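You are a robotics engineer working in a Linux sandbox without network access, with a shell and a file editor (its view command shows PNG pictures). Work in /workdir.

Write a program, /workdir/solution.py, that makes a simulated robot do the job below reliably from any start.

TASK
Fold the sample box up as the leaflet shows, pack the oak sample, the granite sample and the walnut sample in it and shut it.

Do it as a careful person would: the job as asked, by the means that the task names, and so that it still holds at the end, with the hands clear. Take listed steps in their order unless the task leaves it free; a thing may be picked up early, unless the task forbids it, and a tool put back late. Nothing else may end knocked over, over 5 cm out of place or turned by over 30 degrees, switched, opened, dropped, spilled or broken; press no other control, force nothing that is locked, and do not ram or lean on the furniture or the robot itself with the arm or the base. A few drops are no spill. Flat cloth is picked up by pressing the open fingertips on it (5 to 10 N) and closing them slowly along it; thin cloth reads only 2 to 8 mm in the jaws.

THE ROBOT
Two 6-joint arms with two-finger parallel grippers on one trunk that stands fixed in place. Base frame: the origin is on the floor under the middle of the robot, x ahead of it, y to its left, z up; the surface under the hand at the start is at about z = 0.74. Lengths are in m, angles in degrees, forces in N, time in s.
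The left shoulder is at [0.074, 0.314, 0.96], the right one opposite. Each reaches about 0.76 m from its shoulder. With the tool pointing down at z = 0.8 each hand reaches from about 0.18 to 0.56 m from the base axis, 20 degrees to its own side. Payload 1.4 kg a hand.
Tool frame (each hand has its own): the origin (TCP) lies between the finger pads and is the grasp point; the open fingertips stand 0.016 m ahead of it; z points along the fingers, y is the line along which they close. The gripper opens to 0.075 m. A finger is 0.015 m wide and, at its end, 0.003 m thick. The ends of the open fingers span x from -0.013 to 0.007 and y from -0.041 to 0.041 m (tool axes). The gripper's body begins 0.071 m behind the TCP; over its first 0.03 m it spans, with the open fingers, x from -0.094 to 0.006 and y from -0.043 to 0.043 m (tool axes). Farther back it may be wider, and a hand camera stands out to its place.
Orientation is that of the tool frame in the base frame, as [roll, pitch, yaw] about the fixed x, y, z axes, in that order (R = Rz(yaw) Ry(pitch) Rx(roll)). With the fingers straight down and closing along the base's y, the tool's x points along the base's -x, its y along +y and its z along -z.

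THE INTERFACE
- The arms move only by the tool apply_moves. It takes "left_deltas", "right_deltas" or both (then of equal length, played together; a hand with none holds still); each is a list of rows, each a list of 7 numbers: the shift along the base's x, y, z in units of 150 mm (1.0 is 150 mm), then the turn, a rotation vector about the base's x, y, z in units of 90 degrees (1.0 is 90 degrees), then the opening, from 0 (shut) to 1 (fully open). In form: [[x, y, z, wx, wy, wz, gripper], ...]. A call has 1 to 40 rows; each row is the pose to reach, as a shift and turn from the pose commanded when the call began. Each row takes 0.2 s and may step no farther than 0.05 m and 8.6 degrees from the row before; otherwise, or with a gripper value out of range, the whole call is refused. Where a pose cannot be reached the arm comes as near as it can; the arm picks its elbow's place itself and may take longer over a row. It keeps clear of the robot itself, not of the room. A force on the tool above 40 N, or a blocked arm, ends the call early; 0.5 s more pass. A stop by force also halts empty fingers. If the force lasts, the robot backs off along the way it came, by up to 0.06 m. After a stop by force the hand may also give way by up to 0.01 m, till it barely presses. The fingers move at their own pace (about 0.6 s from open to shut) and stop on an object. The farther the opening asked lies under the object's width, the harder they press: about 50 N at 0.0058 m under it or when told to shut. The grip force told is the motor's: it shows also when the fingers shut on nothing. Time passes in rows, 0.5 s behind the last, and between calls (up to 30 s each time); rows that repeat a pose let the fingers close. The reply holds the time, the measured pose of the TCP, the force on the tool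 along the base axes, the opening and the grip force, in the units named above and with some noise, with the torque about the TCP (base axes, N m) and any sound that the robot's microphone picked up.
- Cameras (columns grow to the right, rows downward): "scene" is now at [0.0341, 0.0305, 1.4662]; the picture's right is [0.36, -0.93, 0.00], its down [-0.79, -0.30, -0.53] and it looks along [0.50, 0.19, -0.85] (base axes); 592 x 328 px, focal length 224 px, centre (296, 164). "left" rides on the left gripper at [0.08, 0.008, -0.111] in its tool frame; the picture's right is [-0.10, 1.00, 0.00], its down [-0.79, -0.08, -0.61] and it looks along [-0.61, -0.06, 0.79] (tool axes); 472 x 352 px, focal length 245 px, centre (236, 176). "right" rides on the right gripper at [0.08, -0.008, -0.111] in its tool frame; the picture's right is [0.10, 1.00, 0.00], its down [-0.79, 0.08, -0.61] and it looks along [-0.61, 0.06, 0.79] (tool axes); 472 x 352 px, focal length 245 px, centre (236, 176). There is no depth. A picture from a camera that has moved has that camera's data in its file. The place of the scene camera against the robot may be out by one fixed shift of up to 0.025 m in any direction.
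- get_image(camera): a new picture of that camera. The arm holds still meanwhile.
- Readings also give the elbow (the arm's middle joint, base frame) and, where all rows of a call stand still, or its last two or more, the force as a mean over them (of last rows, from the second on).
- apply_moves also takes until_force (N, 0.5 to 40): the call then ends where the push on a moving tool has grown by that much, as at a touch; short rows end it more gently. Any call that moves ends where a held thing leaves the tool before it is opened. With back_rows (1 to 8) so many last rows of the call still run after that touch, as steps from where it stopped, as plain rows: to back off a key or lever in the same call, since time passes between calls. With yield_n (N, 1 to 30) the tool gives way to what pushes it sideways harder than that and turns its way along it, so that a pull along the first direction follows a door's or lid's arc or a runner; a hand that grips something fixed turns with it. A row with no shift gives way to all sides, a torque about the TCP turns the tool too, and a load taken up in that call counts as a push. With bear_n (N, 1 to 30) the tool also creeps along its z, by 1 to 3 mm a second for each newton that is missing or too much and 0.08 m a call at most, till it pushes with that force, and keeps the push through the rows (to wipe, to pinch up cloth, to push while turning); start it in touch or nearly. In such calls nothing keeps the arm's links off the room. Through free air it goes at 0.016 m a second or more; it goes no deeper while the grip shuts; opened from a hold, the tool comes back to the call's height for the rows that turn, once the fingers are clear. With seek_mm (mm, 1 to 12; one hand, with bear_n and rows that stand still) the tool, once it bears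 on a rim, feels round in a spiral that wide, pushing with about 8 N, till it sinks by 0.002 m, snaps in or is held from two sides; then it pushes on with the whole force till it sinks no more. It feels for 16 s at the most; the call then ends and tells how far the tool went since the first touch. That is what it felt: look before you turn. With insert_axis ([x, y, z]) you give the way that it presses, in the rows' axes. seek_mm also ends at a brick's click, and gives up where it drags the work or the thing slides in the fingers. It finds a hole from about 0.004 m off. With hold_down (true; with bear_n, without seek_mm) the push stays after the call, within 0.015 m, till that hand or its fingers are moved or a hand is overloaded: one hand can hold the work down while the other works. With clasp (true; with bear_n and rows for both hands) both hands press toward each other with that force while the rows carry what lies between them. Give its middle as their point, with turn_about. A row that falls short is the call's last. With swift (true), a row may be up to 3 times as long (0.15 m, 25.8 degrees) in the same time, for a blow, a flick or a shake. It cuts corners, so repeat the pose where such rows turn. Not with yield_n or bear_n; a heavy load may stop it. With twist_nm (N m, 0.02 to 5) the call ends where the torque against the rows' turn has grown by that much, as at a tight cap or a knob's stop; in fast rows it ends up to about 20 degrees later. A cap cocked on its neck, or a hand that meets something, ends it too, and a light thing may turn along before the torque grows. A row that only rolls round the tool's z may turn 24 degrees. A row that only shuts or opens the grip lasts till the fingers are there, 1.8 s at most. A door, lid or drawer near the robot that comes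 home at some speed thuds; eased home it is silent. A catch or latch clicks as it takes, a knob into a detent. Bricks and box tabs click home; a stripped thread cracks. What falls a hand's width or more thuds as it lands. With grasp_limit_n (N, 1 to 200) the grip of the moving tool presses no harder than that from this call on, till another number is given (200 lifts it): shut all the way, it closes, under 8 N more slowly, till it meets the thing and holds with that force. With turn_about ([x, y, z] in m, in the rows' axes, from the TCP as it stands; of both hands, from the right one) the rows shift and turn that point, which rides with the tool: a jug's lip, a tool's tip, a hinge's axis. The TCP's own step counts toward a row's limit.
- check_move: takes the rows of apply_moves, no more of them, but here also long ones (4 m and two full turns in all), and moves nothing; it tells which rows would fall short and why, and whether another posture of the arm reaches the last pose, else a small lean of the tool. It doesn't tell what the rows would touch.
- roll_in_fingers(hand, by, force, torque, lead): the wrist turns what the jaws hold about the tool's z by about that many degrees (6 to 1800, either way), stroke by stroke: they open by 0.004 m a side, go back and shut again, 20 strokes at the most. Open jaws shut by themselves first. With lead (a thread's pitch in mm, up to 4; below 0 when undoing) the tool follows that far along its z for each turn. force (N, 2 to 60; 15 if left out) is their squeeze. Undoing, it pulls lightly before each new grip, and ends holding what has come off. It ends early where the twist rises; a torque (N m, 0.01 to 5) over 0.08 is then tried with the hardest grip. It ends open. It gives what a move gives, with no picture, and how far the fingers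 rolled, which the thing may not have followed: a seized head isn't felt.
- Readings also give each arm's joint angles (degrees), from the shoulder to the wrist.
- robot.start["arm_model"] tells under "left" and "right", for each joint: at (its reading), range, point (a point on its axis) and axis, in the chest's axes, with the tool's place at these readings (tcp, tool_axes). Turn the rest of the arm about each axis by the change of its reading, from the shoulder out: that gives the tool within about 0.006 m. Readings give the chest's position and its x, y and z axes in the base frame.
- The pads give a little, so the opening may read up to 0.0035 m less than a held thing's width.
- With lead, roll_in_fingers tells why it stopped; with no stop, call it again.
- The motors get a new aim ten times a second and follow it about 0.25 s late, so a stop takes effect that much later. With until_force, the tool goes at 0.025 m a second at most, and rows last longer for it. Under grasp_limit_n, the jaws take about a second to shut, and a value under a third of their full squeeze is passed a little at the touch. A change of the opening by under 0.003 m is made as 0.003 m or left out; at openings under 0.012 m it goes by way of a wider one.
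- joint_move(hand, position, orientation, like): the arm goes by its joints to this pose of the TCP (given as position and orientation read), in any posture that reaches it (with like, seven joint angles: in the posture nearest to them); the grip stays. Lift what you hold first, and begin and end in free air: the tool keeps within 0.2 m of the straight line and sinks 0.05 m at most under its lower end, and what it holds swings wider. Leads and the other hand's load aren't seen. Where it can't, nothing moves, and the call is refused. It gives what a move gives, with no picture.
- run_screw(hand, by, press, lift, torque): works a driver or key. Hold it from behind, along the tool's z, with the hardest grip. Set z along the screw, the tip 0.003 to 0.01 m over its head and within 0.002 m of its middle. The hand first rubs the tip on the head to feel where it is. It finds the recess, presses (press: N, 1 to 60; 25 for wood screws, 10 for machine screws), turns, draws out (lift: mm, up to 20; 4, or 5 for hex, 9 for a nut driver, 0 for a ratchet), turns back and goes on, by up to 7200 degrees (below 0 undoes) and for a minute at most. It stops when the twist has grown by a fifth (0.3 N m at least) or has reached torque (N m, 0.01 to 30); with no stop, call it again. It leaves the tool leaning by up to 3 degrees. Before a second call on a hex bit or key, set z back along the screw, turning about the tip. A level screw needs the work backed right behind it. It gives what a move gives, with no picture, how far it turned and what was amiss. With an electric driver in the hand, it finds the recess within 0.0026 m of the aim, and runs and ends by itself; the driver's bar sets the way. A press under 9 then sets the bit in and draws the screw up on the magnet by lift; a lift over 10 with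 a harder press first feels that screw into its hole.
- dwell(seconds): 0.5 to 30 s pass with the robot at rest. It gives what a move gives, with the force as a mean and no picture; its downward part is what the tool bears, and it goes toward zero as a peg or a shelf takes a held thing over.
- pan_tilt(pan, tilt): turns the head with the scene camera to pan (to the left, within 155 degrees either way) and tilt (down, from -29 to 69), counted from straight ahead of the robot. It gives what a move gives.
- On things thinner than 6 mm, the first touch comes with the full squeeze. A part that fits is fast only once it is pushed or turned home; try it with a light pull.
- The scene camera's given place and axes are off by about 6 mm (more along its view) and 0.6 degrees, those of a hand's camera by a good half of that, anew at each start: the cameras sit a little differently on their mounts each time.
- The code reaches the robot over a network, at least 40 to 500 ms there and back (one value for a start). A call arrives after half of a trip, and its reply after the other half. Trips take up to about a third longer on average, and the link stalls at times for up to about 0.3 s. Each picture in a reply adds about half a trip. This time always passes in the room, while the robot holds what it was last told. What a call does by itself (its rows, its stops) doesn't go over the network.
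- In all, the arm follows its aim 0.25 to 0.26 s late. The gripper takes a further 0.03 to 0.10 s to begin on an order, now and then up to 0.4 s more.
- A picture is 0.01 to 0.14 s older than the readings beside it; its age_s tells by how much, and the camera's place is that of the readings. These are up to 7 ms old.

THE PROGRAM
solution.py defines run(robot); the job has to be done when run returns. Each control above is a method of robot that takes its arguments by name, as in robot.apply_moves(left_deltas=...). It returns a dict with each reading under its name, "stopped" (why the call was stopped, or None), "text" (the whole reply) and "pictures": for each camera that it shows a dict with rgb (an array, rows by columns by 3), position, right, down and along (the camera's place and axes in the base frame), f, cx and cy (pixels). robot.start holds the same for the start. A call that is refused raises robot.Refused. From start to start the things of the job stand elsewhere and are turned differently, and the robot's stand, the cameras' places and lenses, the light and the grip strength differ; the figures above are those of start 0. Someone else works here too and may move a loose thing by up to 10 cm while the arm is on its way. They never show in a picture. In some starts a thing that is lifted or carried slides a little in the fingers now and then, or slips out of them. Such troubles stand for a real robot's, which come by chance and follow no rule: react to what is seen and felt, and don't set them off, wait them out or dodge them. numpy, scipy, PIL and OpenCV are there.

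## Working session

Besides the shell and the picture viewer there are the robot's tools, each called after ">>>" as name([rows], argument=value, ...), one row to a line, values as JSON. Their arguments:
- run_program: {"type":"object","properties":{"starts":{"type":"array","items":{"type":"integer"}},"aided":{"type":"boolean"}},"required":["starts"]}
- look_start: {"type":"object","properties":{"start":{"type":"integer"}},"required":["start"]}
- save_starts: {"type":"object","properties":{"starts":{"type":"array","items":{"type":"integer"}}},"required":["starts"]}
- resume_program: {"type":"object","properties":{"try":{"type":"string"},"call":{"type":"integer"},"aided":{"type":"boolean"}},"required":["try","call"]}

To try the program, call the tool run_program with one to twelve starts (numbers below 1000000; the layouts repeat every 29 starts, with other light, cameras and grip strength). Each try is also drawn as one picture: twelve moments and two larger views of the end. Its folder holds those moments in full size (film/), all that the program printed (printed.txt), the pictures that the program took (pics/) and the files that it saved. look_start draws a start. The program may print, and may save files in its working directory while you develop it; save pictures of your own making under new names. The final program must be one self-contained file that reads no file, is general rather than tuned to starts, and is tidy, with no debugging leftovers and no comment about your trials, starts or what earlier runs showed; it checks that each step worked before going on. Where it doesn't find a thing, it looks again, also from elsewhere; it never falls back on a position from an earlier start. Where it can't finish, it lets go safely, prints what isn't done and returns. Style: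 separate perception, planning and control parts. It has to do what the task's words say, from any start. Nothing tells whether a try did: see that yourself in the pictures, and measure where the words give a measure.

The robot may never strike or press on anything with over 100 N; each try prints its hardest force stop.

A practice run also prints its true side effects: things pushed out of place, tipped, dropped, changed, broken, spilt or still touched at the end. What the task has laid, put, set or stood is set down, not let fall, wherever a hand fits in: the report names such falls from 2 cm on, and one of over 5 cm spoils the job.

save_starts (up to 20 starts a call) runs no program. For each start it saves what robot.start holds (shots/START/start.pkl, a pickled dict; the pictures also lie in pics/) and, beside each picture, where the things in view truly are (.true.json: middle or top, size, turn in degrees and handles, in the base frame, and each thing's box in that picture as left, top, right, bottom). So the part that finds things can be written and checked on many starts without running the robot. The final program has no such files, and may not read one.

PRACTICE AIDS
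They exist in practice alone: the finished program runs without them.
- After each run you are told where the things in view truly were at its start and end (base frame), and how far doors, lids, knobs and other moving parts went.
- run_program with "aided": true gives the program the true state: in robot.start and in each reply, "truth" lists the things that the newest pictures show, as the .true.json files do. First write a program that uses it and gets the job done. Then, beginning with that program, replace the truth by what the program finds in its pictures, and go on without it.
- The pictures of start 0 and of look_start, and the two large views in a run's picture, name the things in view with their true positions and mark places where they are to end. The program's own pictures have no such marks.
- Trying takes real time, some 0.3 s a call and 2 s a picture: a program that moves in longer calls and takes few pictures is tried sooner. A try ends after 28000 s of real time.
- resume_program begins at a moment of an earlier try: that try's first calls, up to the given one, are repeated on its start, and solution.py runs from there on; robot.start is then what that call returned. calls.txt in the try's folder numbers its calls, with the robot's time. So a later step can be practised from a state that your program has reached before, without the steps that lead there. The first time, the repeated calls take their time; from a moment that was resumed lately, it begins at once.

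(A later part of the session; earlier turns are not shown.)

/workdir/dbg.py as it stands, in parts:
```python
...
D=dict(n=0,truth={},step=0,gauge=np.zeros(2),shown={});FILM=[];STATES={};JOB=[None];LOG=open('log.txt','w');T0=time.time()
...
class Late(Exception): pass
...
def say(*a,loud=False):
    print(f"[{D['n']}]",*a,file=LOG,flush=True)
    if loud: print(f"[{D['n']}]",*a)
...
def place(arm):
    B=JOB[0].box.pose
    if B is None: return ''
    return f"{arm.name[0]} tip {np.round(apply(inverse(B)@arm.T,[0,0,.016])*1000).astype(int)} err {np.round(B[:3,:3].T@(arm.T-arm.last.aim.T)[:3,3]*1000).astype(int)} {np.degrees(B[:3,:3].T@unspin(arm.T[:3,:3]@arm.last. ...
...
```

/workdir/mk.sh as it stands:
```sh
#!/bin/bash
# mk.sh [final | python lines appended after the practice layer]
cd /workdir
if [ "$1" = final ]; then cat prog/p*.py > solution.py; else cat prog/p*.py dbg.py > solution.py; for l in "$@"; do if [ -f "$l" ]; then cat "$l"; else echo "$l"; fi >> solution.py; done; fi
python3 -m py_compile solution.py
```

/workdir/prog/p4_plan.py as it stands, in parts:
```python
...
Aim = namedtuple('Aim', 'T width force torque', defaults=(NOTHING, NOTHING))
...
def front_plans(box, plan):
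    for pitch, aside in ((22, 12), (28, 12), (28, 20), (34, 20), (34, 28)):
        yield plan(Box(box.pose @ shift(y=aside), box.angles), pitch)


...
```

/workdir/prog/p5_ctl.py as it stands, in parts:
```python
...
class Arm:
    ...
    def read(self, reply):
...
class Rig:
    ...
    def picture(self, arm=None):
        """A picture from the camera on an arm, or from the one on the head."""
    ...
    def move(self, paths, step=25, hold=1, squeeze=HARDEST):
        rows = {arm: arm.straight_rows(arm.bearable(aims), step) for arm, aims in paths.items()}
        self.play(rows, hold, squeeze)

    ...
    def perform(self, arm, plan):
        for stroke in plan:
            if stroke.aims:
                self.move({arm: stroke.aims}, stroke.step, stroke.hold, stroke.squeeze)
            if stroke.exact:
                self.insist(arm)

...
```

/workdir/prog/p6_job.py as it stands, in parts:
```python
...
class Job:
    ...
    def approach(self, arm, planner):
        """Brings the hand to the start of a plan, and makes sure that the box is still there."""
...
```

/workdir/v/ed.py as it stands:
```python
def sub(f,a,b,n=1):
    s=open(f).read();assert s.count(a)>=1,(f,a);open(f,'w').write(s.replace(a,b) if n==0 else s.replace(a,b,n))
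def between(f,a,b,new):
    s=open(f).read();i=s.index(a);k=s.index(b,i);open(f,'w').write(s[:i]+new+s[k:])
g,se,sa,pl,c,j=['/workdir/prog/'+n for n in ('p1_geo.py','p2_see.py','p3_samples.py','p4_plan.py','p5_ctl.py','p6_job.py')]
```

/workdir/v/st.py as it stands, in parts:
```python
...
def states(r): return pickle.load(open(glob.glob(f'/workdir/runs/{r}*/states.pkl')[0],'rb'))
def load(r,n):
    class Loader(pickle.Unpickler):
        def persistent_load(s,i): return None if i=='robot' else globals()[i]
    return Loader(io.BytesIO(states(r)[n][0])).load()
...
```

```bash
cd /workdir; for s in 175 124; do echo == $s; sed -n '/STEP 4/,/STEP 5/p' runs/086_start$s/log.txt | cut -c1-165 | head -48; done
```

```text
== 175
[266] STEP 4 rolling over the front wall 723s
[269]   hover 155 0.87 [-1.3 -2.2  0.2]
[270]     r tip [-132    3   -3] err [7 2 0] [ 1 -2 -1] F [-5  0 -1] w75/75 
[271]     r tip [-96  -1  38] err [2 2 0] [ 1  0 -1] F [-3  1  2] w30/30 
[272]     r tip [-100    1   38] err [11 -8  5] [-1 -2  1] F [11 -1 14] w16/13 
[273]     r tip [-117    8   40] err [-3 -1  0] [0 0 0] F [ 0  1 -2] w35/35 
[274]     r tip [-116   10  122] err [-1  1  3] [0 0 0] F [ 2  0 -2] w35/35 
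[280]   track 405 0.75 0.5s
[280]   track 424 0.79 0.3s
[280] look at 0.379 -0.450 83 off [-2.5  0.3] -0.4 t0 FR 54/0 TO 0/16
[283]   hover 137 0.82 [-0.3 -0.9 -0.3]
[284]     r tip [-108    6   68] err [ 9  2 -3] [ 1 -1  0] F [-2 -1  2] w28/30 
[285]     r tip [-93 -10  41] err [ 3  1 -2] [1 0 0] F [-1  0  2] w28/30 
[286]     r tip [-112   14   34] err [-1  2  1] [ 0  0 -1] F [3 0 7] w13/13 
[287]     r tip [-114   11   41] err [ 0 -1  1] [0 0 0] F [ 2  2 -1] w35/35 
[288]     r tip [-112   12  118] err [ 1  0 -2] [0 0 0] F [ 1  0 -2] w35/35 
[294]   track 420 0.81 0.4s
[294]   track 389 0.77 0.3s
[294] look at 0.380 -0.449 83 off [-3.2  0.8] -0.3 t0 FR 44/48 TO 38/43
[297]   hover 146 0.76 [-1.3 -1.  -0.1]
[298]     r tip [-176    4   63] err [-1  0  2] [0 0 0] F [-1 -1  1] w60/60 
[299]     before r tip [-75   5  60] err [ 3  1 -3] [1 0 0] F [-7 -2  0] w57/56
[299]     r tip [-75   5  60] err [ 3  1 -3] [1 0 0] F [-7 -2  0] w57/56 
[300]     before r tip [-66   5  53] err [-4  0  1] [0 2 0] F [-4 -1  6] w43/44
[302]     r tip [-64   5  53] err [-2  1  0] [0 1 0] F [-3  1  7] w43/44 
[303]     before r tip [-63   6  10] err [ 2 -4 -2] [-1  0  0] F [-1 -1  6] w31/31
[304]     r tip [-63   9   8] err [ 2 -2 -4] [0 1 0] F [-1 -2  6] w31/31 
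[305]     r tip [-74   8   9] err [ 1 -3 -3] [0 0 0] F [1 3 3] w9/0 
[306]     r tip [-76   8   9] err [-1 -3  4] [-1  0  0] F [ 0 -1  6] w9/0 
[307]     r tip [-73  11   4] err [ 2 -1 -1] [0 0 0] F [0 0 2] w70/70 
[308]     r tip [-72  20  62] err [ 2  1 -3] [0 0 0] F [ 1  0 -2] w70/70 
[314]   track 455 0.81 0.5s
[314]   track 324 0.61 0.2s
[314] look at 0.380 -0.449 83 off [-2.3  0.9] -0.3 t0 FR 50/42 TO 62/53 IN 52/62 S+ 85/85
[317]   hover 138 0.80 [-1.3 -1.4 -0.1]
[318]     r tip [-127    4   68] err [-1  0  0] [0 0 0] F [0 0 2] w60/60 
[319]     before r tip [-67   5  39] err [9 0 3] [ 0 -2  0] F [-5 -3  3] w60/60
[322]     r tip [-72   7  37] err [4 2 1] [ 1 -1  0] F [ 1  3 11] w61/60 
[323]     before r tip [-61   5  40] err [ 3  1 11] [-1 -3 -1] F [-10  -1  12] w44/37
[324]     r tip [-61   6  39] err [ 4  2 10] [ 0 -3 -1] F [-6  0 22] w44/37 
[325]     before r tip [-57   7  41] err [ 5 -3 29] [-2 -5 -2] F [-10   1  27] w42/31
[328]     r tip [-65   8  65] err [-1 -3 -2] [-1  0 -1] F [-2  0 -3] w62/62 
[334]   track 453 0.79 0.5s
[334]   track 217 0.41 0.2s
[334] look at 0.380 -0.449 83 off [-1.9  0.1] -0.3 t0 FR 43/52 TO 63/22 IN 36/67 FE- 92/88
[337]   hover 134 0.74 [ 2.2 -2.2 -0.5]
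[338]     r tip [-131    3   74] err [ 2 -2  2] [0 0 0] F [0 1 2] w60/60 
[339]     before r tip [-64  10  41] err [ 7  5 -4] [ 1 -1  0] F [-4 -2  0] w60/60
== 124
[265] STEP 4 rolling over the front wall 771s
[268]   hover 152 0.88 [-2.2 -0.5  0.2]
[269]     r tip [-133   10   -4] err [ 7  6 -1] [ 1 -2 -1] F [-8 -1 -3] w75/75 
[270]     r tip [-96   3  36] err [ 3  4 -2] [ 0 -1 -1] F [-2  1  3] w30/30 
[271]     r tip [-95   6  37] err [17 -5  4] [-1 -4  1] F [13  0 16] w16/13 
[272]     r tip [-116   10   40] err [ 0 -1  0] [0 0 0] F [ 0 -1 -3] w35/35 
[273]     r tip [-116   10  120] err [-1 -1  0] [0 0 0] F [ 0  0 -1] w35/35 
[279]   track 404 0.76 0.5s
[279]   track 432 0.82 0.4s
[279] look at 0.398 -0.349 91 off [-1.4 -0.9] -0.8 t0 FR 55/0 TO 0/15 S+ 81/81
[282]   hover 151 0.89 [-0.6 -1.2 -0.1]
[283]     r tip [-108    7   68] err [ 8  4 -4] [ 1 -1  0] F [-1  1  2] w28/30 
[284]     r tip [-94  -7  41] err [ 3  5 -2] [1 0 0] F [-2 -1  1] w28/30 
[285]     r tip [-114   15   36] err [-2  4  3] [ 0  1 -1] F [3 0 6] w15/13 
[286]     r tip [-113   12   40] err [1 1 0] [0 0 0] F [-1 -1 -2] w35/35 
[287]     r tip [-113   11  118] err [ 1  0 -1] [0 0 0] F [ 2  1 -2] w35/35 
[293]   track 423 0.84 0.5s
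[293]   track 401 0.82 0.3s
[293] look at 0.398 -0.349 91 off [-1.4 -0.9] -0.8 t0 FR 43/48 TO 38/41
[296]   hover 157 0.86 [-1.5 -0.8  0.2]
[297]     r tip [-176    4   60] err [-1  0 -2] [0 0 0] F [-2  0  0] w60/60 
[298]     before r tip [-77   3  62] err [ 2 -2 -1] [0 0 0] F [-5 -3  1] w57/56
[298]     r tip [-77   3  62] err [ 2 -2 -1] [0 0 0] F [-5 -3  1] w57/56 
[299]     before r tip [-68   3  57] err [-6 -2  4] [ 0  2 -1] F [-4  0  7] w43/44
[301]     r tip [-66   4  52] err [-3  0  0] [ 0  2 -1] F [-7  0 11] w43/44 
[302]     before r tip [-62   6  11] err [ 3 -5 -1] [-1  0  0] F [-2  0  7] w31/31
[303]     r tip [-63   9   9] err [ 2 -2 -3] [0 0 0] F [-1 -2  6] w31/31 
[304]     r tip [-73   8   9] err [ 2 -3 -3] [-1  0  0] F [-1  0  2] w8/0 
[305]     r tip [-74   8   9] err [ 0 -3  4] [-1  0  0] F [ 0 -2  5] w8/0 
[306]     r tip [-78  10   5] err [-3 -1  0] [0 1 0] F [-1 -1  2] w70/70 
[307]     r tip [-76  19  62] err [-1  0 -2] [0 0 0] F [ 1  1 -3] w70/70 
[313]   track 434 0.85 0.5s
[313]   track 325 0.62 0.2s
[313] look at 0.397 -0.349 91 off [-0.9 -1.1] -0.9 t0 FR 52/42 TO 49/53 IN 67/63 S+ 86/86 S- 87/86
[316]   hover 131 0.73 [-1.2 -0.4 -0. ]
[317]     r tip [-126    6   68] err [0 1 0] [0 0 0] F [0 0 2] w60/60 
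[318]     before r tip [-73   6  40] err [ 5  1 11] [ 0 -2 -1] F [-8  0 10] w57/57
[320]     r tip [-71  11  33] err [7 6 4] [ 2 -2 -1] F [-3  2 29] w58/57 
[321]     before r tip [-62   6  42] err [ 5  1 19] [-1 -3 -1] F [-5  3 15] w36/31
[324]     r tip [-69   5  77] err [-1  0 -1] [0 0 0] F [-1  0 -3] w57/56 
[330]   track 449 0.83 0.5s
[330]   track 374 0.72 0.2s
[330] look at 0.397 -0.349 91 off [-1.2 -0.6] -0.8 t0 FR 47/52 TO 60/36 IN 43/63 FE+ 90/86
[333]   hover 140 0.82 [ 0.9 -2.4 -0. ]
[334]     r tip [-129    4   70] err [ 3  1 -2] [0 0 0] F [-1 -1  2] w60/60 
[335]     before r tip [-65  10  39] err [ 8  7 -3] [ 2 -1  0] F [-1  1  0] w60/60
[337]     r tip [-74   3  39] err [ 0 -1 -3] [0 2 0] F [-2 -1 -1] w60/60 
[338]     before r tip [-80   4  30] err [-17   1  -3] [0 4 0] F [-4  2  2] w47/40
```

```bash
cd /workdir; for s in 126 120; do echo == $s; sed -n '/STEP 4/,/STEP 6/p' runs/086_start$s/log.txt | cut -c1-165 | grep -v "track\|hover" | head -48; done
```

```text
== 126
[305] STEP 4 rolling over the front wall 979s
[309]     r tip [-134    3   -3] err [6 3 0] [ 1 -2 -1] F [-8 -2 -2] w75/75 
[310]     r tip [-97  -1  37] err [ 2  4 -1] [ 1  0 -1] F [-3  0  2] w30/30 
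[311]     r tip [-95   3  40] err [17 -4  8] [-1 -3  0] F [11  3 14] w15/13 
[312]     r tip [-115    7   40] err [0 0 0] [0 0 0] F [ 1  0 -3] w36/35 
[313]     r tip [-116    7  120] err [ 0 -1  1] [0 0 0] F [ 0  1 -2] w35/35 
[319] look at 0.398 -0.287 90 off [ 1.7 -0.7] -0.5 t0 FR 44/0 TO 21/-0 FE- 89/88
[323]     r tip [-121    8   55] err [10  9 -6] [ 2 -2  0] F [-1  0  2] w29/30 
[324]     r tip [-92  -9  39] err [ 4  4 -2] [ 0 -1  0] F [0 0 1] w29/30 
[325]     r tip [-115   10   34] err [-4  2  0] [ 0  1 -1] F [ 3 -1  7] w14/13 
[326]     r tip [-113    8   39] err [ 0  1 -1] [0 0 0] F [ 1 -1 -2] w35/35 
[327]     r tip [-114    7  118] err [-1  0 -1] [0 0 0] F [ 0 -1 -2] w35/35 
[333] look at 0.398 -0.287 90 off [ 1.8 -0.6] -0.7 t0 FR 41/48 TO 44/47
[337]     r tip [-174    0   63] err [-1  0  1] [0 0 0] F [-1 -1  2] w60/60 
[338]     before r tip [-73   3  62] err [ 4  2 -1] [ 1 -1  0] F [-5 -4  1] w57/56
[340]     r tip [-77   2  62] err [ 1  1 -1] [0 0 0] F [-1 -1  1] w57/56 
[341]     before r tip [-66   3  52] err [-4  1 -1] [1 1 0] F [-2  3  5] w44/44
[342]     r tip [-62   2  51] err [-1  1 -1] [1 1 0] F [-1  2  6] w44/44 
[343]     before r tip [-64   5  10] err [ 0 -3 -2] [ 0  0 -1] F [-1  2  5] w31/31
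[343]     r tip [-64   5  10] err [ 0 -3 -2] [ 0  0 -1] F [-1  2  5] w31/31 
[344]     r tip [-74   4  10] err [ 0 -3 -2] [0 0 0] F [1 3 2] w8/0 
[345] says: heard: click, click
[345]     r tip [-76   4   7] err [-2 -3  2] [-1  0 -1] F [1 4 4] w9/0 
[346]     r tip [-78   4   7] err [-4 -4  2] [-1  1  0] F [0 0 3] w70/70 
[347]     r tip [-74  15  65] err [ 0 -1  1] [0 0 0] F [ 0  1 -2] w70/70 
[353] look at 0.399 -0.288 91 off [ 1.9 -1.2] -0.5 t0 FR 91/39 TO 90/80 IN 90/1 S+ 88/89 FE+ 87/90 S- 90/89
[353] STEP 5 locking the front wall 1202s
[359] look at 0.399 -0.288 90 off [ 2.2 -1.9] -0.7 t0 FR 91/90 TO 90/80 IN 90/99
[359] STEP 6 folding in the back ears 1221s
== 120
[354] STEP 4 rolling over the front wall 951s
[358]     r tip [-131    5   -5] err [ 8  3 -2] [ 1 -2 -1] F [-8 -2 -2] w75/75 
[359]     r tip [-96  -1  35] err [ 2  2 -2] [1 0 0] F [-2  1  2] w30/30 
[360]     r tip [-95   2  38] err [16 -7  6] [-1 -3  1] F [12  1 14] w16/13 
[361]     r tip [-115    7   39] err [-1 -2 -1] [0 0 0] F [ 0  0 -2] w35/35 
[362]     r tip [-115    7  119] err [-1 -2 -1] [0 0 0] F [ 0 -2 -2] w35/35 
[368] look at 0.395 -0.334 90 off [-1.  -0.7] -0.5 t0 FR 56/0 TO 0/17 FE+ 90/86
[372]     r tip [-107    8   69] err [ 6  5 -4] [ 1 -1  0] F [-1  0  2] w29/30 
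[373]     r tip [-94  -9  42] err [3 2 0] [ 0 -1  0] F [-2 -1  3] w29/30 
[374]     r tip [-113   15   34] err [-2  4  1] [ 0  0 -1] F [4 0 6] w13/13 
[375]     r tip [-113   12   39] err [1 0 0] [ 0 -1  0] F [ 1  0 -2] w34/35 
[376]     r tip [-113   11  120] err [0 0 0] [0 0 0] F [ 1 -1 -2] w34/35 
[382] look at 0.395 -0.334 91 off [-0.6  0. ] -0.4 t0 FR 41/47 TO 41/44
[386]     r tip [-174    2   64] err [ 1 -1  2] [0 0 0] F [ 1 -1  1] w60/60 
[387]     before r tip [-75   3  63] err [ 4 -1  0] [ 0 -1  0] F [-4 -3 -1] w56/56
[388]     r tip [-75   3  63] err [3 0 0] [ 0 -1  0] F [-2  0  1] w57/56 
[389]     before r tip [-64   4  50] err [-1  0 -2] [0 0 0] F [0 2 4] w44/44
[389]     r tip [-64   4  50] err [-1  0 -2] [0 0 0] F [0 2 4] w44/44 
[390]     before r tip [-62   4  14] err [ 3 -6  1] [-1 -1  0] F [-2  0  8] w31/31
[391]     r tip [-63  11   7] err [ 2  1 -5] [0 0 0] F [-1 -2  5] w32/31 
[392]     r tip [-73   9   8] err [ 1 -1 -4] [ 0 -1  0] F [1 4 0] w8/0 
[393]     r tip [-75   9   7] err [-1 -1  2] [0 0 0] F [2 3 4] w9/0 
[394]     r tip [-75   9   7] err [ 0 -1  2] [ 0 -1  0] F [ 1 -1  0] w70/70 
[395]     r tip [-73  16  64] err [ 2 -3  0] [0 0 0] F [ 1  0 -3] w70/70 
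[401] look at 0.397 -0.335 91 off [ 1.1 -2.7] 0.7 t0 FR 91/40 TO 90/77 IN 90/103 S+ 89/89 FE+ 87/90 S- 91/89
[401] STEP 5 locking the front wall 1133s
[405]     r tip [-74   3  56] err [-1  0  2] [0 0 0] F [ 0 -1  2] w0/0 
[406] says: heard: click, click
[406]     r tip [-73   3  53] err [-1  0 -1] [0 0 0] F [ 0 -3  9] w0/0 
[407]     r tip [-73   3  52] err [ 0  1 -2] [0 0 0] F [ 1  0 16] w0/0 
[408]     r tip [-72   5  49] err [ 1  3 -5] [1 0 0] F [ 1  2 27] w0/0 
[409]     r tip [-74   1  96] err [-1 -1  2] [ 0  0 -1] F [ 0  0 -2] w0/0 
[415] look at 0.397 -0.335 91 off [ 1.1 -2.3] 0.7 t0 FR 91/90 TO 90/89 IN 90/102
[415] STEP 6 folding in the back ears 1176s
```

```bash
cd /workdir; for d in 084_start117 084_start121 084_start125 086_start132 086_start147 086_start119 086_start122; do echo == $d; sed -n '/STEP 4/,/STEP 6/p' runs/$d/log.txt | cut -c1-140 | grep -v "track\|hover\|before" | awk '/w60\/60/&&!f{f=1} f{print; if(/look at/)n++; if(n>=2||++c>=19)exit}'; done
```

```text
== 084_start117
[307]     r tip [-174    4   62] err [0 1 0] [0 0 0] F [-1 -1  2] w60/60 
[309]     r tip [-75   4  60] err [ 3  0 -2] [1 0 0] F [-5 -1  1] w57/56 
[312]     r tip [-61   5  52] err [ 1  1 -1] [0 1 0] F [-4  1  8] w44/44 
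[313]     r tip [-63   7   9] err [ 1 -3 -3] [-1  0  0] F [0 2 6] w30/31 
[314]     r tip [-74   8  10] err [ 0 -2 -2] [-1  0  0] F [1 1 2] w9/0 
[315] says: heard: click, click
[315]     r tip [-76   8   9] err [-1 -2  4] [-1  0  0] F [-2 -2  6] w9/0 
[316]     r tip [-81  10   6] err [-6  0  1] [0 1 0] F [0 0 3] w70/70 
[317]     r tip [-75  19  64] err [0 0 0] [0 0 0] F [ 1  0 -2] w70/70 
[323] look at 0.380 -0.448 84 off [-1.1 -1.3] 0.1 t0 FR 92/41 TO 90/80 IN 90/99 S+ 89/89 FE+ 88/90 S- 91/89
[323] STEP 5 locking the front wall 965s
[329] look at 0.381 -0.448 84 off [-0.3 -0.4] 0.2 t0 FR 91/41 TO 90/80 IN 90/99
== 084_start121
[374]     r tip [-175    5   62] err [0 1 0] [0 0 0] F [0 0 3] w60/60 
[377]     r tip [-80   5  60] err [-1  1 -3] [0 1 0] F [-1  0  0] w57/56 
[379]     r tip [-66   5  53] err [-3  1  0] [0 1 0] F [-7 -2  6] w44/44 
[380]     r tip [-61  10  10] err [ 3 -1 -2] [ 0 -1  0] F [-1 -2  8] w31/31 
[381]     r tip [-72  11  11] err [ 2  0 -1] [ 0 -1  0] F [2 5 3] w8/0 
[382]     r tip [-74  11  10] err [1 0 5] [0 0 0] F [2 1 7] w9/0 
[383]     r tip [-80  10   6] err [-4  0  1] [0 1 0] F [0 0 3] w70/70 
[384]     r tip [-72  23  63] err [ 3  4 -1] [0 0 0] F [ 1  0 -2] w70/70 
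[390] look at 0.373 -0.492 79 off [ 2.1 -3.2] 0.7 t0 FR 89/40 TO 90/79 IN 90/1 S+ 87/89 S- 91/89
[390] STEP 5 locking the front wall 1146s
[394]     r tip [-73   5  56] err [-1  1  2] [0 0 0] F [0 0 2] w0/0 
[395] says: heard: click, click
[395]     r tip [-71   5  53] err [ 1  2 -1] [0 0 0] F [2 3 9] w0/0 
[396]     r tip [-70   5  51] err [ 2  2 -3] [0 0 0] F [ 0  2 15] w0/0 
[397]     r tip [-69   8  47] err [ 3  5 -7] [ 0 -1  0] F [-2 -2 25] w0/0 
[398]     r tip [-71   6  97] err [1 3 3] [0 0 0] F [ 0  2 -3] w0/0 
[404] look at 0.373 -0.492 79 off [ 2.4 -3.1] 0.8 t0 FR 91/90 TO 91/89 IN 90/100
== 084_start125
[338]     r tip [-176    1   63] err [0 0 1] [0 0 0] F [-1  0  2] w60/60 
[341]     r tip [-79   4  61] err [ 1  1 -2] [1 0 0] F [-2 -1  1] w57/56 
[342]     r tip [-65   4  51] err [-1  2 -2] [ 1  0 -1] F [-4  0  4] w44/44 
[343]     r tip [-63   7  12] err [ 2 -2  0] [ 0  0 -1] F [0 2 6] w30/31 
[344]     r tip [-75   7  13] err [ 1 -2  1] [ 0 -1 -1] F [1 4 4] w9/0 
[345]     r tip [-76   7  12] err [ 0 -2  7] [ 0 -1 -1] F [1 3 8] w9/0 
[346]     r tip [-75   7  13] err [ 0 -2  8] [ 0 -1 -1] F [0 0 0] w70/70 
[347]     r tip [-77  16  64] err [-1 -1 -1] [0 0 0] F [ 0  0 -3] w70/70 
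[353] look at 0.393 -0.345 91 off [ 1.5 -2.4] 0.1 t0 FR 91/37 TO 90/80 IN 90/99 S+ 88/89 FE+ 87/90 S- 91/89
[353] STEP 5 locking the front wall 1037s
[357]     r tip [-73   0  56] err [-1 -1  2] [0 0 0] F [ 0 -2  4] w0/0 
[358] says: heard: click, click
[358]     r tip [-72   1  54] err [ 0 -1  0] [0 0 0] F [ 0 -1 11] w0/0 
[359]     r tip [-73   1  53] err [ 0 -1 -1] [ 0  0 -1] F [-1 -2 17] w0/0 
[360]     r tip [-72   4  50] err [ 1  2 -4] [ 0  0 -1] F [ 0  0 26] w0/0 
[361]     r tip [-73   0  95] err [ 0 -2  1] [ 0  0 -1] F [ 1  0 -2] w0/0 
[367] look at 0.393 -0.345 91 off [ 1.4 -2. ] -0.0 t0 FR 91/90 TO 90/89 IN 90/90 FE- 87/90
== 086_start132
[320]     r tip [-173   -2   63] err [ 1 -2  1] [0 0 0] F [0 0 2] w60/60 
[323]     r tip [-77   3  61] err [ 1  1 -2] [0 1 0] F [-2 -2  1] w57/56 
[325]     r tip [-63   2  52] err [-1  0  0] [0 1 0] F [-5 -1  4] w44/44 
[327]     r tip [-63   7   8] err [ 1 -1 -4] [0 1 0] F [-3 -3  7] w30/31 
[328]     r tip [-74   6   8] err [ 0 -2 -4] [-1  0  0] F [ 0 -1  2] w8/0 
[329]     r tip [-76   6   9] err [-2 -2  4] [-1  1 -1] F [1 0 4] w8/0 
[330]     r tip [-75   6   8] err [-1 -2  3] [-1  1 -1] F [ 0 -1  2] w70/70 
[331]     r tip [-74  18  65] err [0 1 0] [0 0 0] F [ 2  0 -3] w70/70 
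[337] look at 0.384 -0.447 85 off [ 0.2 -1. ] -0.4 t0 FR 92/40 TO 90/70 IN 90/108 S+ 89/88 FE+ 87/90 S- 90/88
[337] STEP 5 locking the front wall 1172s
[341]     r tip [-74   5  58] err [-1  2  4] [0 0 0] F [-1 -2  5] w0/0 
[342]     r tip [-73   5  57] err [0 2 3] [0 0 0] F [ 1  0 11] w0/0 
[343]     r tip [-73   5  56] err [0 2 2] [0 0 0] F [ 1  2 19] w0/0 
[344]     r tip [-71   9  51] err [ 2  6 -3] [ 1 -1  0] F [-1 -2 28] w0/0 
[345]     r tip [-75   6  96] err [-2  2  2] [ 0  0 -1] F [ 1  1 -1] w0/0 
[349]     r tip [-74  -3  13] err [ 1 -3  1] [0 0 0] F [-1  0  2] w50/50 
[350]     r tip [-74  -2  11] err [ 2 -2 -1] [0 0 0] F [0 4 2] w8/0 
[351] says: heard: click, click
[351]     r tip [-74  -2   9] err [ 2 -2  4] [0 0 0] F [1 3 6] w9/0 
== 086_start147
[323]     r tip [-176    5   63] err [-1  0  2] [0 0 0] F [-1 -1  2] w60/60 
[325]     r tip [-76   6  61] err [ 3  1 -2] [1 0 0] F [-4 -2  1] w57/56 
[329]     r tip [-65   6  53] err [-3  2  0] [0 1 0] F [-7  1 11] w44/44 
[333]     r tip [-70   8  68] err [-5 -3  1] [-1  1 -1] F [-1  0 -1] w50/50 
[339] look at 0.386 -0.438 86 off [-0.7 -0. ] 0.9 t0 FR 94/44 TO 90/48 IN 90/7 S+ 86/86 S- 86/85
[339] STEP 5 locking the front wall 970s
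[343]     r tip [-73   4  55] err [-1  2  1] [0 0 0] F [1 0 2] w0/0 
[344]     r tip [-63  15  36] err [  8  12 -18] [ 2 -2 -1] F [2 2 1] w0/0 
[345]     r tip [-52  26  20] err [ 18  22 -34] [ 4 -5 -1] F [ 0 -1  1] w0/0 
[346]     r tip [-41  36   4] err [ 29  32 -50] [ 6 -8 -1] F [-1 -2  6] w0/0 
[347]     r tip [-72   3  93] err [ 0  1 -1] [ 0  0 -1] F [ 0  0 -3] w0/0 
[351]     r tip [-94  -7  20] err [-19  -7   8] [-1  5 -1] F [-3  0  5] w50/50 
[352]     r tip [-77 -10  26] err [-2 -9 14] [-1  2  0] F [ 0  0 11] w2/0 
[353]     r tip [-78  -9  26] err [-3 -9 21] [-1  2  0] F [ 1  1 13] w3/0 
[354]     r tip [-81  -7  10] err [-7 -7  5] [-1  2  0] F [-1  0  4] w71/70 
[355]     r tip [-74   7  63] err [ 0 -1 -1] [1 0 0] F [ 0 -1 -2] w70/70 
[359]     r tip [-72   1  54] err [0 0 0] [0 0 0] F [0 0 1] w0/0 
[360]     r tip [-64  11  37] err [  7   9 -17] [ 2 -2  0] F [ 0 -1  2] w0/0 
[361]     r tip [-52  23  20] err [ 18  21 -34] [ 5 -5  0] F [0 0 3] w0/0 
== 086_start119
[311]     r tip [-171   -1   65] err [ 3 -2  3] [0 0 1] F [0 1 2] w60/60 
[314]     r tip [-76   1  62] err [ 2 -1 -1] [1 1 0] F [-2 -3  1] w57/56 
[316]     r tip [-64   1  52] err [-1 -1  0] [1 1 0] F [-5 -2  5] w43/44 
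[318]     r tip [-63   6   7] err [ 1 -2 -5] [0 1 0] F [-1 -3  5] w31/31 
[319]     r tip [-75   5   9] err [ 0 -3 -3] [0 0 0] F [0 2 1] w8/0 
[320]     r tip [-76   4   8] err [-1 -4  3] [0 0 0] F [-1 -2  4] w8/0 
[321]     r tip [-80   3   7] err [-6 -5  2] [-1  1  0] F [-2 -1  2] w70/70 
[322]     r tip [-75  15  65] err [-1 -1  0] [0 0 0] F [ 1  0 -2] w71/70 
[328] look at 0.398 -0.338 91 off [ 0.5 -0.9] -0.3 t0 FR 89/42 TO 91/70 IN 90/108 S+ 87/88 FE+ 89/90 S- 91/88
[328] STEP 5 locking the front wall 1062s
[332]     r tip [-73   2  60] err [0 1 6] [0 0 0] F [0 0 5] w0/0 
[333]     r tip [-71   2  54] err [2 1 0] [0 0 0] F [-1 -1 10] w0/0 
[334]     r tip [-71   2  54] err [2 1 0] [ 0 -1  0] F [ 0  2 18] w0/0 
[335]     r tip [-70   6  50] err [ 3  5 -4] [ 1 -1  0] F [ 1 -2 27] w0/0 
[336]     r tip [-74   1  94] err [0 0 0] [ 0  0 -1] F [ 0  0 -1] w0/0 
[340]     r tip [-94   1  20] err [-19   3   8] [ 1  5 -1] F [-3  1  5] w50/50 
[341]     r tip [-121   -2   41] err [-44   0  29] [ 1 11  0] F [-6  4 16] w2/0 
[342] says: stopped in row 10 (right hand): the held thing left the tool; the commanded pose is now the measured one
[346]     r tip [-84   0  63] err [ 4  0 -2] [ 0 -1  0] F [ 0  1 -2] w20/20 
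== 086_start122
[341]     r tip [-178    4   63] err [-2 -1  1] [0 0 0] F [-1 -1  2] w60/60 
[344]     r tip [-78   6  61] err [ 1  1 -1] [0 0 0] F [0 1 0] w57/56 
[346]     r tip [-65   6  53] err [-2  1  1] [0 1 0] F [-4  0  7] w44/44 
[348]     r tip [-63  12   8] err [ 2  0 -4] [0 0 0] F [0 1 5] w30/31 
[349]     r tip [-72  12   9] err [ 2  0 -3] [ 0 -1  0] F [2 4 4] w8/0 
[350]     r tip [-74  12   9] err [1 0 4] [ 0 -1  0] F [0 0 6] w8/0 
[351]     r tip [-74  12   3] err [ 1  1 -2] [ 0 -1  0] F [0 0 1] w70/70 
[352]     r tip [-73  20  65] err [1 0 1] [ 0 -1  0] F [ 1 -1 -2] w70/70 
[358] look at 0.393 -0.333 91 off [ 1.5 -2.4] 0.3 t0 FR 51/42 TO 56/52 IN 57/63 S+ 84/85 S- 86/86
[362]     r tip [-128    5   70] err [-1  0  1] [0 0 0] F [-1 -1  3] w60/60 
[366]     r tip [-73   8  36] err [4 2 2] [ 0 -1 -1] F [ 2  2 13] w61/59 
[368]     r tip [-61   8  37] err [ 5  3 10] [ 0 -3 -1] F [-5  4 26] w41/36 
[372]     r tip [-65  10  67] err [-1 -2  0] [ 0  0 -1] F [-1  1 -3] w58/58 
[378] look at 0.393 -0.333 91 off [ 1.6 -2.6] 0.3 t0 FR 45/51 TO 59/21 IN 34/67
```

```bash
cd /workdir; cat rs.sh; cat > exp/x8.py <<'E'
def state(job,what):
    rig,a=job.rig,job.right
    for k in ('front wall','wall top','inner wall'): D['truth'].pop('sample box '+k,None)
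    rig.picture();rig.picture(a)
    say(what,*[f"{k[:2]}={D['truth'].get('sample box '+k,{}).get('now','?')}" for k in ('front wall','wall top','inner wall')],f'w {a.width:.2f}',place(a)[2:-6],loud=True)
def roll(job):
    rig,a=job.rig,job.right;box=job.box
    plan=job.approach(a,lambda box:front_plans(box,roll_plan))
    rig.perform(a,plan[:4]);state(job,'down')
    T=plan[4].aims[0].T;F=plan[4].aims[0].force
    for w in (22,16,13):
        rig.move({a:[Aim(T,w,F)]},hold=3);state(job,f'w{w}')
    for sq in (3,5,7,9,12,16,24,200,16,12,9,7,5,3):
        rig.move({a:[Aim(T,0,F)]},hold=5,squeeze=sq);state(job,f'sq{sq}')
    for w in (13,16,22,40):
        rig.move({a:[Aim(T,w,F)]},hold=3);state(job,f'w{w}')
    raise Late()
Job.roll_front_wall=roll
E
./rs.sh 086_start124 293 086_start175 294 086_start122 337 086_start147 319 086_start119 307; python3 - <<'E'
import pickle
for s in (175,122,147,119,124): print(s,[k for k in pickle.load(open(f'/workdir/runs/086_start{s}/states.pkl','rb')) if 270<k<345])
E
./mk.sh "LIMIT=[4000,1300]" exp/x8.py
```

```text
#!/bin/bash
# rs.sh run call [run call ...]
cd /workdir; python3 - "$@" <<'P'
import pickle,glob,sys
out=[]
for r,n in zip(sys.argv[1::2],map(int,sys.argv[2::2])):
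    d=glob.glob(f'runs/{r}*')[0];m=pickle.load(open(d+'/states.pkl','rb'));assert n in m,sorted(m)
    t=[float(l.split()[1]) for l in open(d+'/calls.txt') if l.split()[0]==str(n)][0];out.append((t,n,m))
pickle.dump(out,open('resume.pkl','wb'))
P
175 [280, 294, 314, 334]
122 [280, 296, 308, 322, 337]
147 [279, 291, 305, 319, 339]
119 [279, 293, 307, 328]
124 [279, 293, 313, 330]
```

>>> resume_program(try="086_start124", call=293, aided=true)

```text
start 124: the program ran to its end; ended at 677 s after 77 calls; force stops 0; side effects: sample box inner is still touched; sample box lid is still touched; picture: runs/087_start124/film.png
truly, at the start (base frame, m): sample box middle [0.413, -0.183, 0.741], turned -108.0 degrees; oak sample middle [0.532, 0.275, 0.758], turned -177.0 degrees; sample box inside top [0.414, -0.184, 0.743], turned -108.0 degrees; granite sample middle [0.538, 0.169, 0.758], turned -177.0 degrees; walnut sample middle [0.544, 0.064, 0.758], turned -177.0 degrees; orange work t-shirt middle [0.337, 0.173, 0.751], its own corners (two of the hem, then the upper outer ends) [[0.292, 0.33, 0.749], [0.384, 0.33, 0.75], [0.437, 0.228, 0.75], [0.236, 0.228, 0.75]], the middle of its top edge [0.337, 0.356, 0.742], 28% lying open; sample box wall top middle [0.29, -0.143, 0.741], turned to -0.0 degrees (shut 90.0, open 0.0); sample box front wall middle [0.316, -0.152, 0.741], turned to -0.0 degrees (shut 90.0, open 0.0); sample box inner wall middle [0.264, -0.135, 0.741], turned to -0.0 degrees (shut 90.0, open 0.0); sample box left front ear middle [0.354, -0.032, 0.741], turned to -0.0 degrees (shut 90.0, open 0.0); sample box left side middle [0.452, -0.063, 0.741], turned to 0.0 degrees (shut 90.0, open 0.0); sample box right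 front ear middle [0.276, -0.271, 0.741], turned to -0.0 degrees (shut 90.0, open 0.0); sample board middle [0.538, 0.169, 0.744], turned -177.0 degrees; sample box right side middle [0.374, -0.303, 0.741], turned to 0.0 degrees (shut 90.0, open 0.0); sample box back wall middle [0.509, -0.215, 0.741], turned to -0.0 degrees (shut 90.0, open 0.0); sample box left back ear middle [0.548, -0.095, 0.741], turned to 0.0 degrees (shut 90.0, open 0.0)
truly, at the end (base frame, m): sample box middle [0.387, -0.34, 0.742], turned 2.0 degrees; oak sample middle [0.532, 0.275, 0.758], turned -177.0 degrees; sample box inside top [0.387, -0.338, 0.743], turned 2.0 degrees; granite sample middle [0.538, 0.169, 0.758], turned -177.0 degrees; walnut sample middle [0.544, 0.064, 0.758], turned -177.0 degrees; sample box front wall middle [0.39, -0.416, 0.766], turned to 89.7 degrees (shut 90.0, open 0.0); sample box inner wall middle [0.389, -0.409, 0.769], turned to 108.0 degrees (shut 90.0, open 0.0); sample box lid flap middle [0.376, -0.051, 0.742], turned to 0.5 degrees (shut 90.0, open 0.0); sample box wall top middle [0.39, -0.413, 0.792], turned to 69.8 degrees (shut 90.0, open 0.0); sample box left front ear middle [0.317, -0.416, 0.767], turned to 89.6 degrees (shut 90.0, open 0.0); sample box lid middle [0.38, -0.142, 0.741], turned to 0.4 degrees (shut 90.0, open 0.0); sample box left side middle [0.285, -0.343, 0.766], turned to 88.3 degrees (shut 90.0, open 0.0); sample box left lid wing middle [0.264, -0.144, 0.742], turned to 0.1 degrees (shut 90.0, open 0.0); sample box right side middle [0.489, -0.336, 0.766], turned to 88.3 degrees (shut 90.0, open 0.0); sample box right lid wing middle [0.495, -0.135, 0.742], turned to 0.1 degrees (shut 90.0, open 0.0); sample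 box back wall middle [0.383, -0.238, 0.742], turned to -0.5 degrees (shut 90.0, open 0.0)
truly, parts that move: sample box wall top turns from 90 (shut) to 0 (open) degrees: -0 at the start, -0.4 to 97.2 on the way, 69.8 at the end; sample box front wall turns from 90 (shut) to 0 (open) degrees: -0 at the start, -0 to 92.9 on the way, 89.7 at the end; sample box inner wall turns from 90 (shut) to 0 (open) degrees: -0 at the start, -0.5 to 109.6 on the way, 108 at the end; sample box left front ear turns from 90 (shut) to 0 (open) degrees: -0 at the start, -12.2 to 159.4 on the way, 89.6 at the end; sample box left side turns from 90 (shut) to 0 (open) degrees: 0 at the start, 0 to 98.4 on the way, 88.3 at the end; sample box right front ear turns from 90 (shut) to 0 (open) degrees: -0 at the start, -10.2 to 165.1 on the way, 90.1 at the end; sample box right side turns from 90 (shut) to 0 (open) degrees: 0 at the start, 0 to 91.2 on the way, 88.3 at the end; sample box back wall turns from 90 (shut) to 0 (open) degrees: -0 at the start, -1 to 0.4 on the way, -0.5 at the end
[305] down fr=89.1 wa=97.1 in=56.5 w 30.60 tip [-62   9   9] err [ 2 -1 -3] [ 0  0 -1] F [-1 -2  7] 
[306] says: stopped in row 4 (right hand): the held thing left the tool; the commanded pose is now the measured one
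[309] w22 fr=88.7 wa=86.6 in=77.0 w 22.20 tip [-69   8   9] err [ 6 -3 -3] [ 0 -1  0] F [1 2 2] 
[310] says: stopped in row 2 (right hand): the held thing left the tool; the commanded pose is now the measured one
[313] w16 fr=89.0 wa=74.4 in=96.3 w 16.10 tip [-71   8   9] err [ 4 -3 -3] [ 0 -1 -1] F [1 2 4] 
[316] w13 fr=89.3 wa=71.9 in=101.1 w 14.00 tip [-71   8   9] err [ 3 -3 -3] [ 0 -1 -1] F [0 0 4] 
[319] sq3 fr=89.4 wa=70.9 in=103.0 w 13.70 tip [-71   8   9] err [ 3 -3 -3] [ 0 -1  0] F [1 0 4]
[322] sq5 fr=89.4 wa=70.9 in=103.0 w 13.70 tip [-71   8   9] err [ 3 -3 -3] [ 0 -1  0] F [0 0 3]
[325] sq7 fr=89.4 wa=70.9 in=103.0 w 13.70 tip [-71   8   9] err [ 3 -3 -3] [ 0 -1  0] F [0 1 5]
[328] sq9 fr=89.4 wa=70.6 in=103.8 w 13.10 tip [-71   8   9] err [ 3 -3 -3] [ 0 -1  0] F [-1 -1  4]
[331] sq12 fr=89.4 wa=70.5 in=104.0 w 13.00 tip [-71   8   9] err [ 3 -3 -3] [ 0 -1  0] F [-1  0  3]
[334] sq16 fr=89.9 wa=70.6 in=109.5 w 9.00 tip [-73   8   9] err [ 2 -3 -3] [ 0 -1  0] F [1 2 3
[337] sq24 fr=89.9 wa=70.7 in=109.4 w 8.80 tip [-73   8   9] err [ 1 -3 -3] [ 0 -1  0] F [1 2 2
[340] sq200 fr=89.9 wa=71.2 in=109.0 w 8.50 tip [-73   8   9] err [ 1 -3 -3] [ 0 -1  0] F [0 1 3
[343] sq16 fr=89.9 wa=71.2 in=108.9 w 8.80 tip [-73   8   9] err [ 1 -3 -3] [ 0 -1  0] F [1 2 3
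[346] sq12 fr=89.9 wa=71.2 in=108.9 w 9.00 tip [-73   8   9] err [ 1 -3 -3] [ 0 -1  0] F [0 2 3
[349] sq9 fr=89.9 wa=71.2 in=108.9 w 9.00 tip [-73   8   9] err [ 1 -3 -3] [ 0 -1  0] F [1 1 3
[352] sq7 fr=89.9 wa=71.3 in=108.8 w 9.20 tip [-73   8   9] err [ 1 -3 -3] [ 0 -1  0] F [0 2 3
[355] sq5 fr=89.9 wa=71.3 in=108.8 w 9.20 tip [-73   8   9] err [ 1 -3 -3] [ 0 -1  0] F [1 1 3
[358] sq3 fr=89.9 wa=71.4 in=108.7 w 9.20 tip [-73   8   9] err [ 1 -3 -3] [ 0 -1  0] F [1 1 3
[361] w13 fr=89.8 wa=69.7 in=108.6 w 13.30 tip [-73   9   8] err [ 2 -2 -4] [ 0 -1  0] F [0 1 2] 
[364] w16 fr=89.8 wa=69.7 in=108.5 w 16.30 tip [-72  11   6] err [ 2  0 -6] [ 1 -1  0] F [0 0 2] 
[367] w22 fr=89.8 wa=69.7 in=108.3 w 22.20 tip [-72  11   6] err [ 3  0 -6] [ 1 -1  0] F [ 0 -1  1] 
[370] w40 fr=89.7 wa=69.8 in=108.0 w 40.20 tip [-72  12   6] err [ 3  0 -6] [ 1 -1  0] F [1 0 1] 
[370] LATE in 4
4@293 881s
```

```bash
cd /workdir; python3 - <<'E'
exec(open('/workdir/v/ed.py').read())
between('/workdir/exp/x8.py',"    rig.perform(a,plan[:4])","    raise Late()","""    rig.perform(a,plan[:5]);state(job,'shut')
    T=plan[4].aims[0].T
    for sq,pushes in ((14,(8,14,18,22,26,30,34)),):
        for f in pushes:
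            rig.move({a:[Aim(T,0,-f*Z)]},hold=3,squeeze=sq);state(job,f'sq{sq} push{f}')
    rig.move({a:[Aim(T,0)]},hold=3,squeeze=sq);state(job,'eased')
    rig.move({a:[Aim(T,40)]},hold=3);state(job,'open')
""")
E
./mk.sh "LIMIT=[4000,1300];SEAT=22" exp/x8.py
```

```text
(no output)
```

>>> resume_program(try="086_start124", call=293, aided=true)

```text
start 124: the program ran to its end; ended at 648 s after 41 calls; force stops 0; side effects: sample box lid is still touched; picture: runs/088_start124/film.png
truly, at the start (base frame, m): sample box middle [0.413, -0.183, 0.741], turned -108.0 degrees; oak sample middle [0.532, 0.275, 0.758], turned -177.0 degrees; sample box inside top [0.414, -0.184, 0.743], turned -108.0 degrees; granite sample middle [0.538, 0.169, 0.758], turned -177.0 degrees; walnut sample middle [0.544, 0.064, 0.758], turned -177.0 degrees; orange work t-shirt middle [0.337, 0.173, 0.751], its own corners (two of the hem, then the upper outer ends) [[0.292, 0.33, 0.749], [0.384, 0.33, 0.75], [0.437, 0.228, 0.75], [0.236, 0.228, 0.75]], the middle of its top edge [0.337, 0.356, 0.742], 28% lying open; sample box wall top middle [0.29, -0.143, 0.741], turned to -0.0 degrees (shut 90.0, open 0.0); sample box front wall middle [0.316, -0.152, 0.741], turned to -0.0 degrees (shut 90.0, open 0.0); sample box inner wall middle [0.264, -0.135, 0.741], turned to -0.0 degrees (shut 90.0, open 0.0); sample box left front ear middle [0.354, -0.032, 0.741], turned to -0.0 degrees (shut 90.0, open 0.0); sample box left side middle [0.452, -0.063, 0.741], turned to 0.0 degrees (shut 90.0, open 0.0); sample box right front ear middle [0.276, -0.271, 0.741], turned to -0.0 degrees (shut 90.0, open 0.0); sample board middle [0.538, 0.169, 0.744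], turned -177.0 degrees; sample box right side middle [0.374, -0.303, 0.741], turned to 0.0 degrees (shut 90.0, open 0.0); sample box back wall middle [0.509, -0.215, 0.741], turned to -0.0 degrees (shut 90.0, open 0.0); sample box left back ear middle [0.548, -0.095, 0.741], turned to 0.0 degrees (shut 90.0, open 0.0)
truly, at the end (base frame, m): sample box middle [0.385, -0.34, 0.741], turned 2.0 degrees; sample box inside top [0.385, -0.338, 0.743], turned 2.0 degrees; granite sample middle [0.538, 0.169, 0.758], turned -177.0 degrees; walnut sample middle [0.544, 0.064, 0.758], turned -177.0 degrees; sample box inner wall middle [0.388, -0.409, 0.769], turned to 108.0 degrees (shut 90.0, open 0.0); sample box front wall middle [0.388, -0.416, 0.766], turned to 89.7 degrees (shut 90.0, open 0.0); sample box lid flap middle [0.377, -0.051, 0.742], turned to 1.2 degrees (shut 90.0, open 0.0); sample box wall top middle [0.388, -0.413, 0.792], turned to 69.8 degrees (shut 90.0, open 0.0); sample box lid middle [0.379, -0.143, 0.741], turned to -0.0 degrees (shut 90.0, open 0.0); sample box right front ear middle [0.461, -0.411, 0.767], turned to 89.6 degrees (shut 90.0, open 0.0); sample box left side middle [0.283, -0.343, 0.766], turned to 88.3 degrees (shut 90.0, open 0.0); sample box left lid wing middle [0.264, -0.143, 0.742], turned to 0.1 degrees (shut 90.0, open 0.0); sample box right side middle [0.488, -0.337, 0.766], turned to 88.3 degrees (shut 90.0, open 0.0); sample box right lid wing middle [0.495, -0.136, 0.742], turned to 0.0 degrees (shut 90.0, open 0.0); sample box back wall middle [0.382, -0.239, 0.742], turned to 0.0 degrees (shut 90.0, open 0.0); sample box left back ear middle [0.274, -0.243, 0.766], turned to -12.2 degrees (shut 90.0, open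 0.0)
truly, parts that move: sample box wall top turns from 90 (shut) to 0 (open) degrees: -0 at the start, -0 to 98.1 on the way, 69.8 at the end; sample box front wall turns from 90 (shut) to 0 (open) degrees: -0 at the start, -0 to 91.6 on the way, 89.7 at the end; sample box inner wall turns from 90 (shut) to 0 (open) degrees: -0 at the start, -0 to 108.1 on the way, 108 at the end; sample box left front ear turns from 90 (shut) to 0 (open) degrees: -0 at the start, -0 to 99.6 on the way, 89.6 at the end; sample box left side turns from 90 (shut) to 0 (open) degrees: 0 at the start, 0 to 90.5 on the way, 88.3 at the end; sample box right front ear turns from 90 (shut) to 0 (open) degrees: -0 at the start, -0 to 101.7 on the way, 89.6 at the end; sample box right side turns from 90 (shut) to 0 (open) degrees: 0 at the start, 0 to 90.5 on the way, 88.3 at the end; sample box back wall turns from 90 (shut) to 0 (open) degrees: -0 at the start, -0.1 to 1.3 on the way, 0 at the end
[307] shut fr=89.5 wa=70.7 in=104.1 w 11.80 tip [-71   9  21] err [ 3 -2 -1] [ 0 -2  0] F [-2  0  4]
[310] sq14 push8 fr=89.6 wa=70.0 in=105.7 w 11.20 tip [-72  10  17] err [ 2 -2 -5] [ 0 -1  0] F [0 1 6]
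[313] sq14 push14 fr=89.6 wa=70.0 in=106.0 w 11.10 tip [-72  10  17] err [ 2 -1 -5] [ 0 -1  0] F [ 0  0 11]
[316] sq14 push18 fr=89.6 wa=70.0 in=106.1 w 11.10 tip [-72  10  17] err [ 3 -1 -5] [ 0 -1  0] F [ 0  0 16]
[319] sq14 push22 fr=89.6 wa=70.1 in=106.3 w 11.20 tip [-72  10  15] err [ 2 -1 -7] [ 0 -1  0] F [ 0  0 18]
[322] sq14 push26 fr=89.7 wa=70.1 in=106.6 w 11.30 tip [-72  11  11] err [  3   0 -11] [ 0 -1  0] F [ 0 -1 20]
[325] sq14 push30 fr=89.7 wa=70.1 in=106.9 w 11.40 tip [-72  12   6] err [  3   1 -16] [ 0 -1  0] F [-1 -2 20]
[328] sq14 push34 fr=89.7 wa=69.9 in=107.2 w 11.30 tip [-71  13   3] err [  3   2 -19] [ 1 -2  0] F [ 0 -1 23]
[331] eased fr=89.8 wa=69.7 in=108.1 w 10.80 tip [-73  10  11] err [  1  -1 -11] [ 0 -1  0] F [ 0 -1 -4]
[334] open fr=89.7 wa=69.8 in=108.0 w 39.60 tip [-74  12  14] err [ 1  1 -8] [ 1 -1  0] F [-1 -1 -3] 
[334] LATE in 4
4@293 104s
```

```bash
cd /workdir; ./mk.sh "LIMIT=[4000,1300];SEAT=13" exp/x8.py
```

```text
(no output)
```

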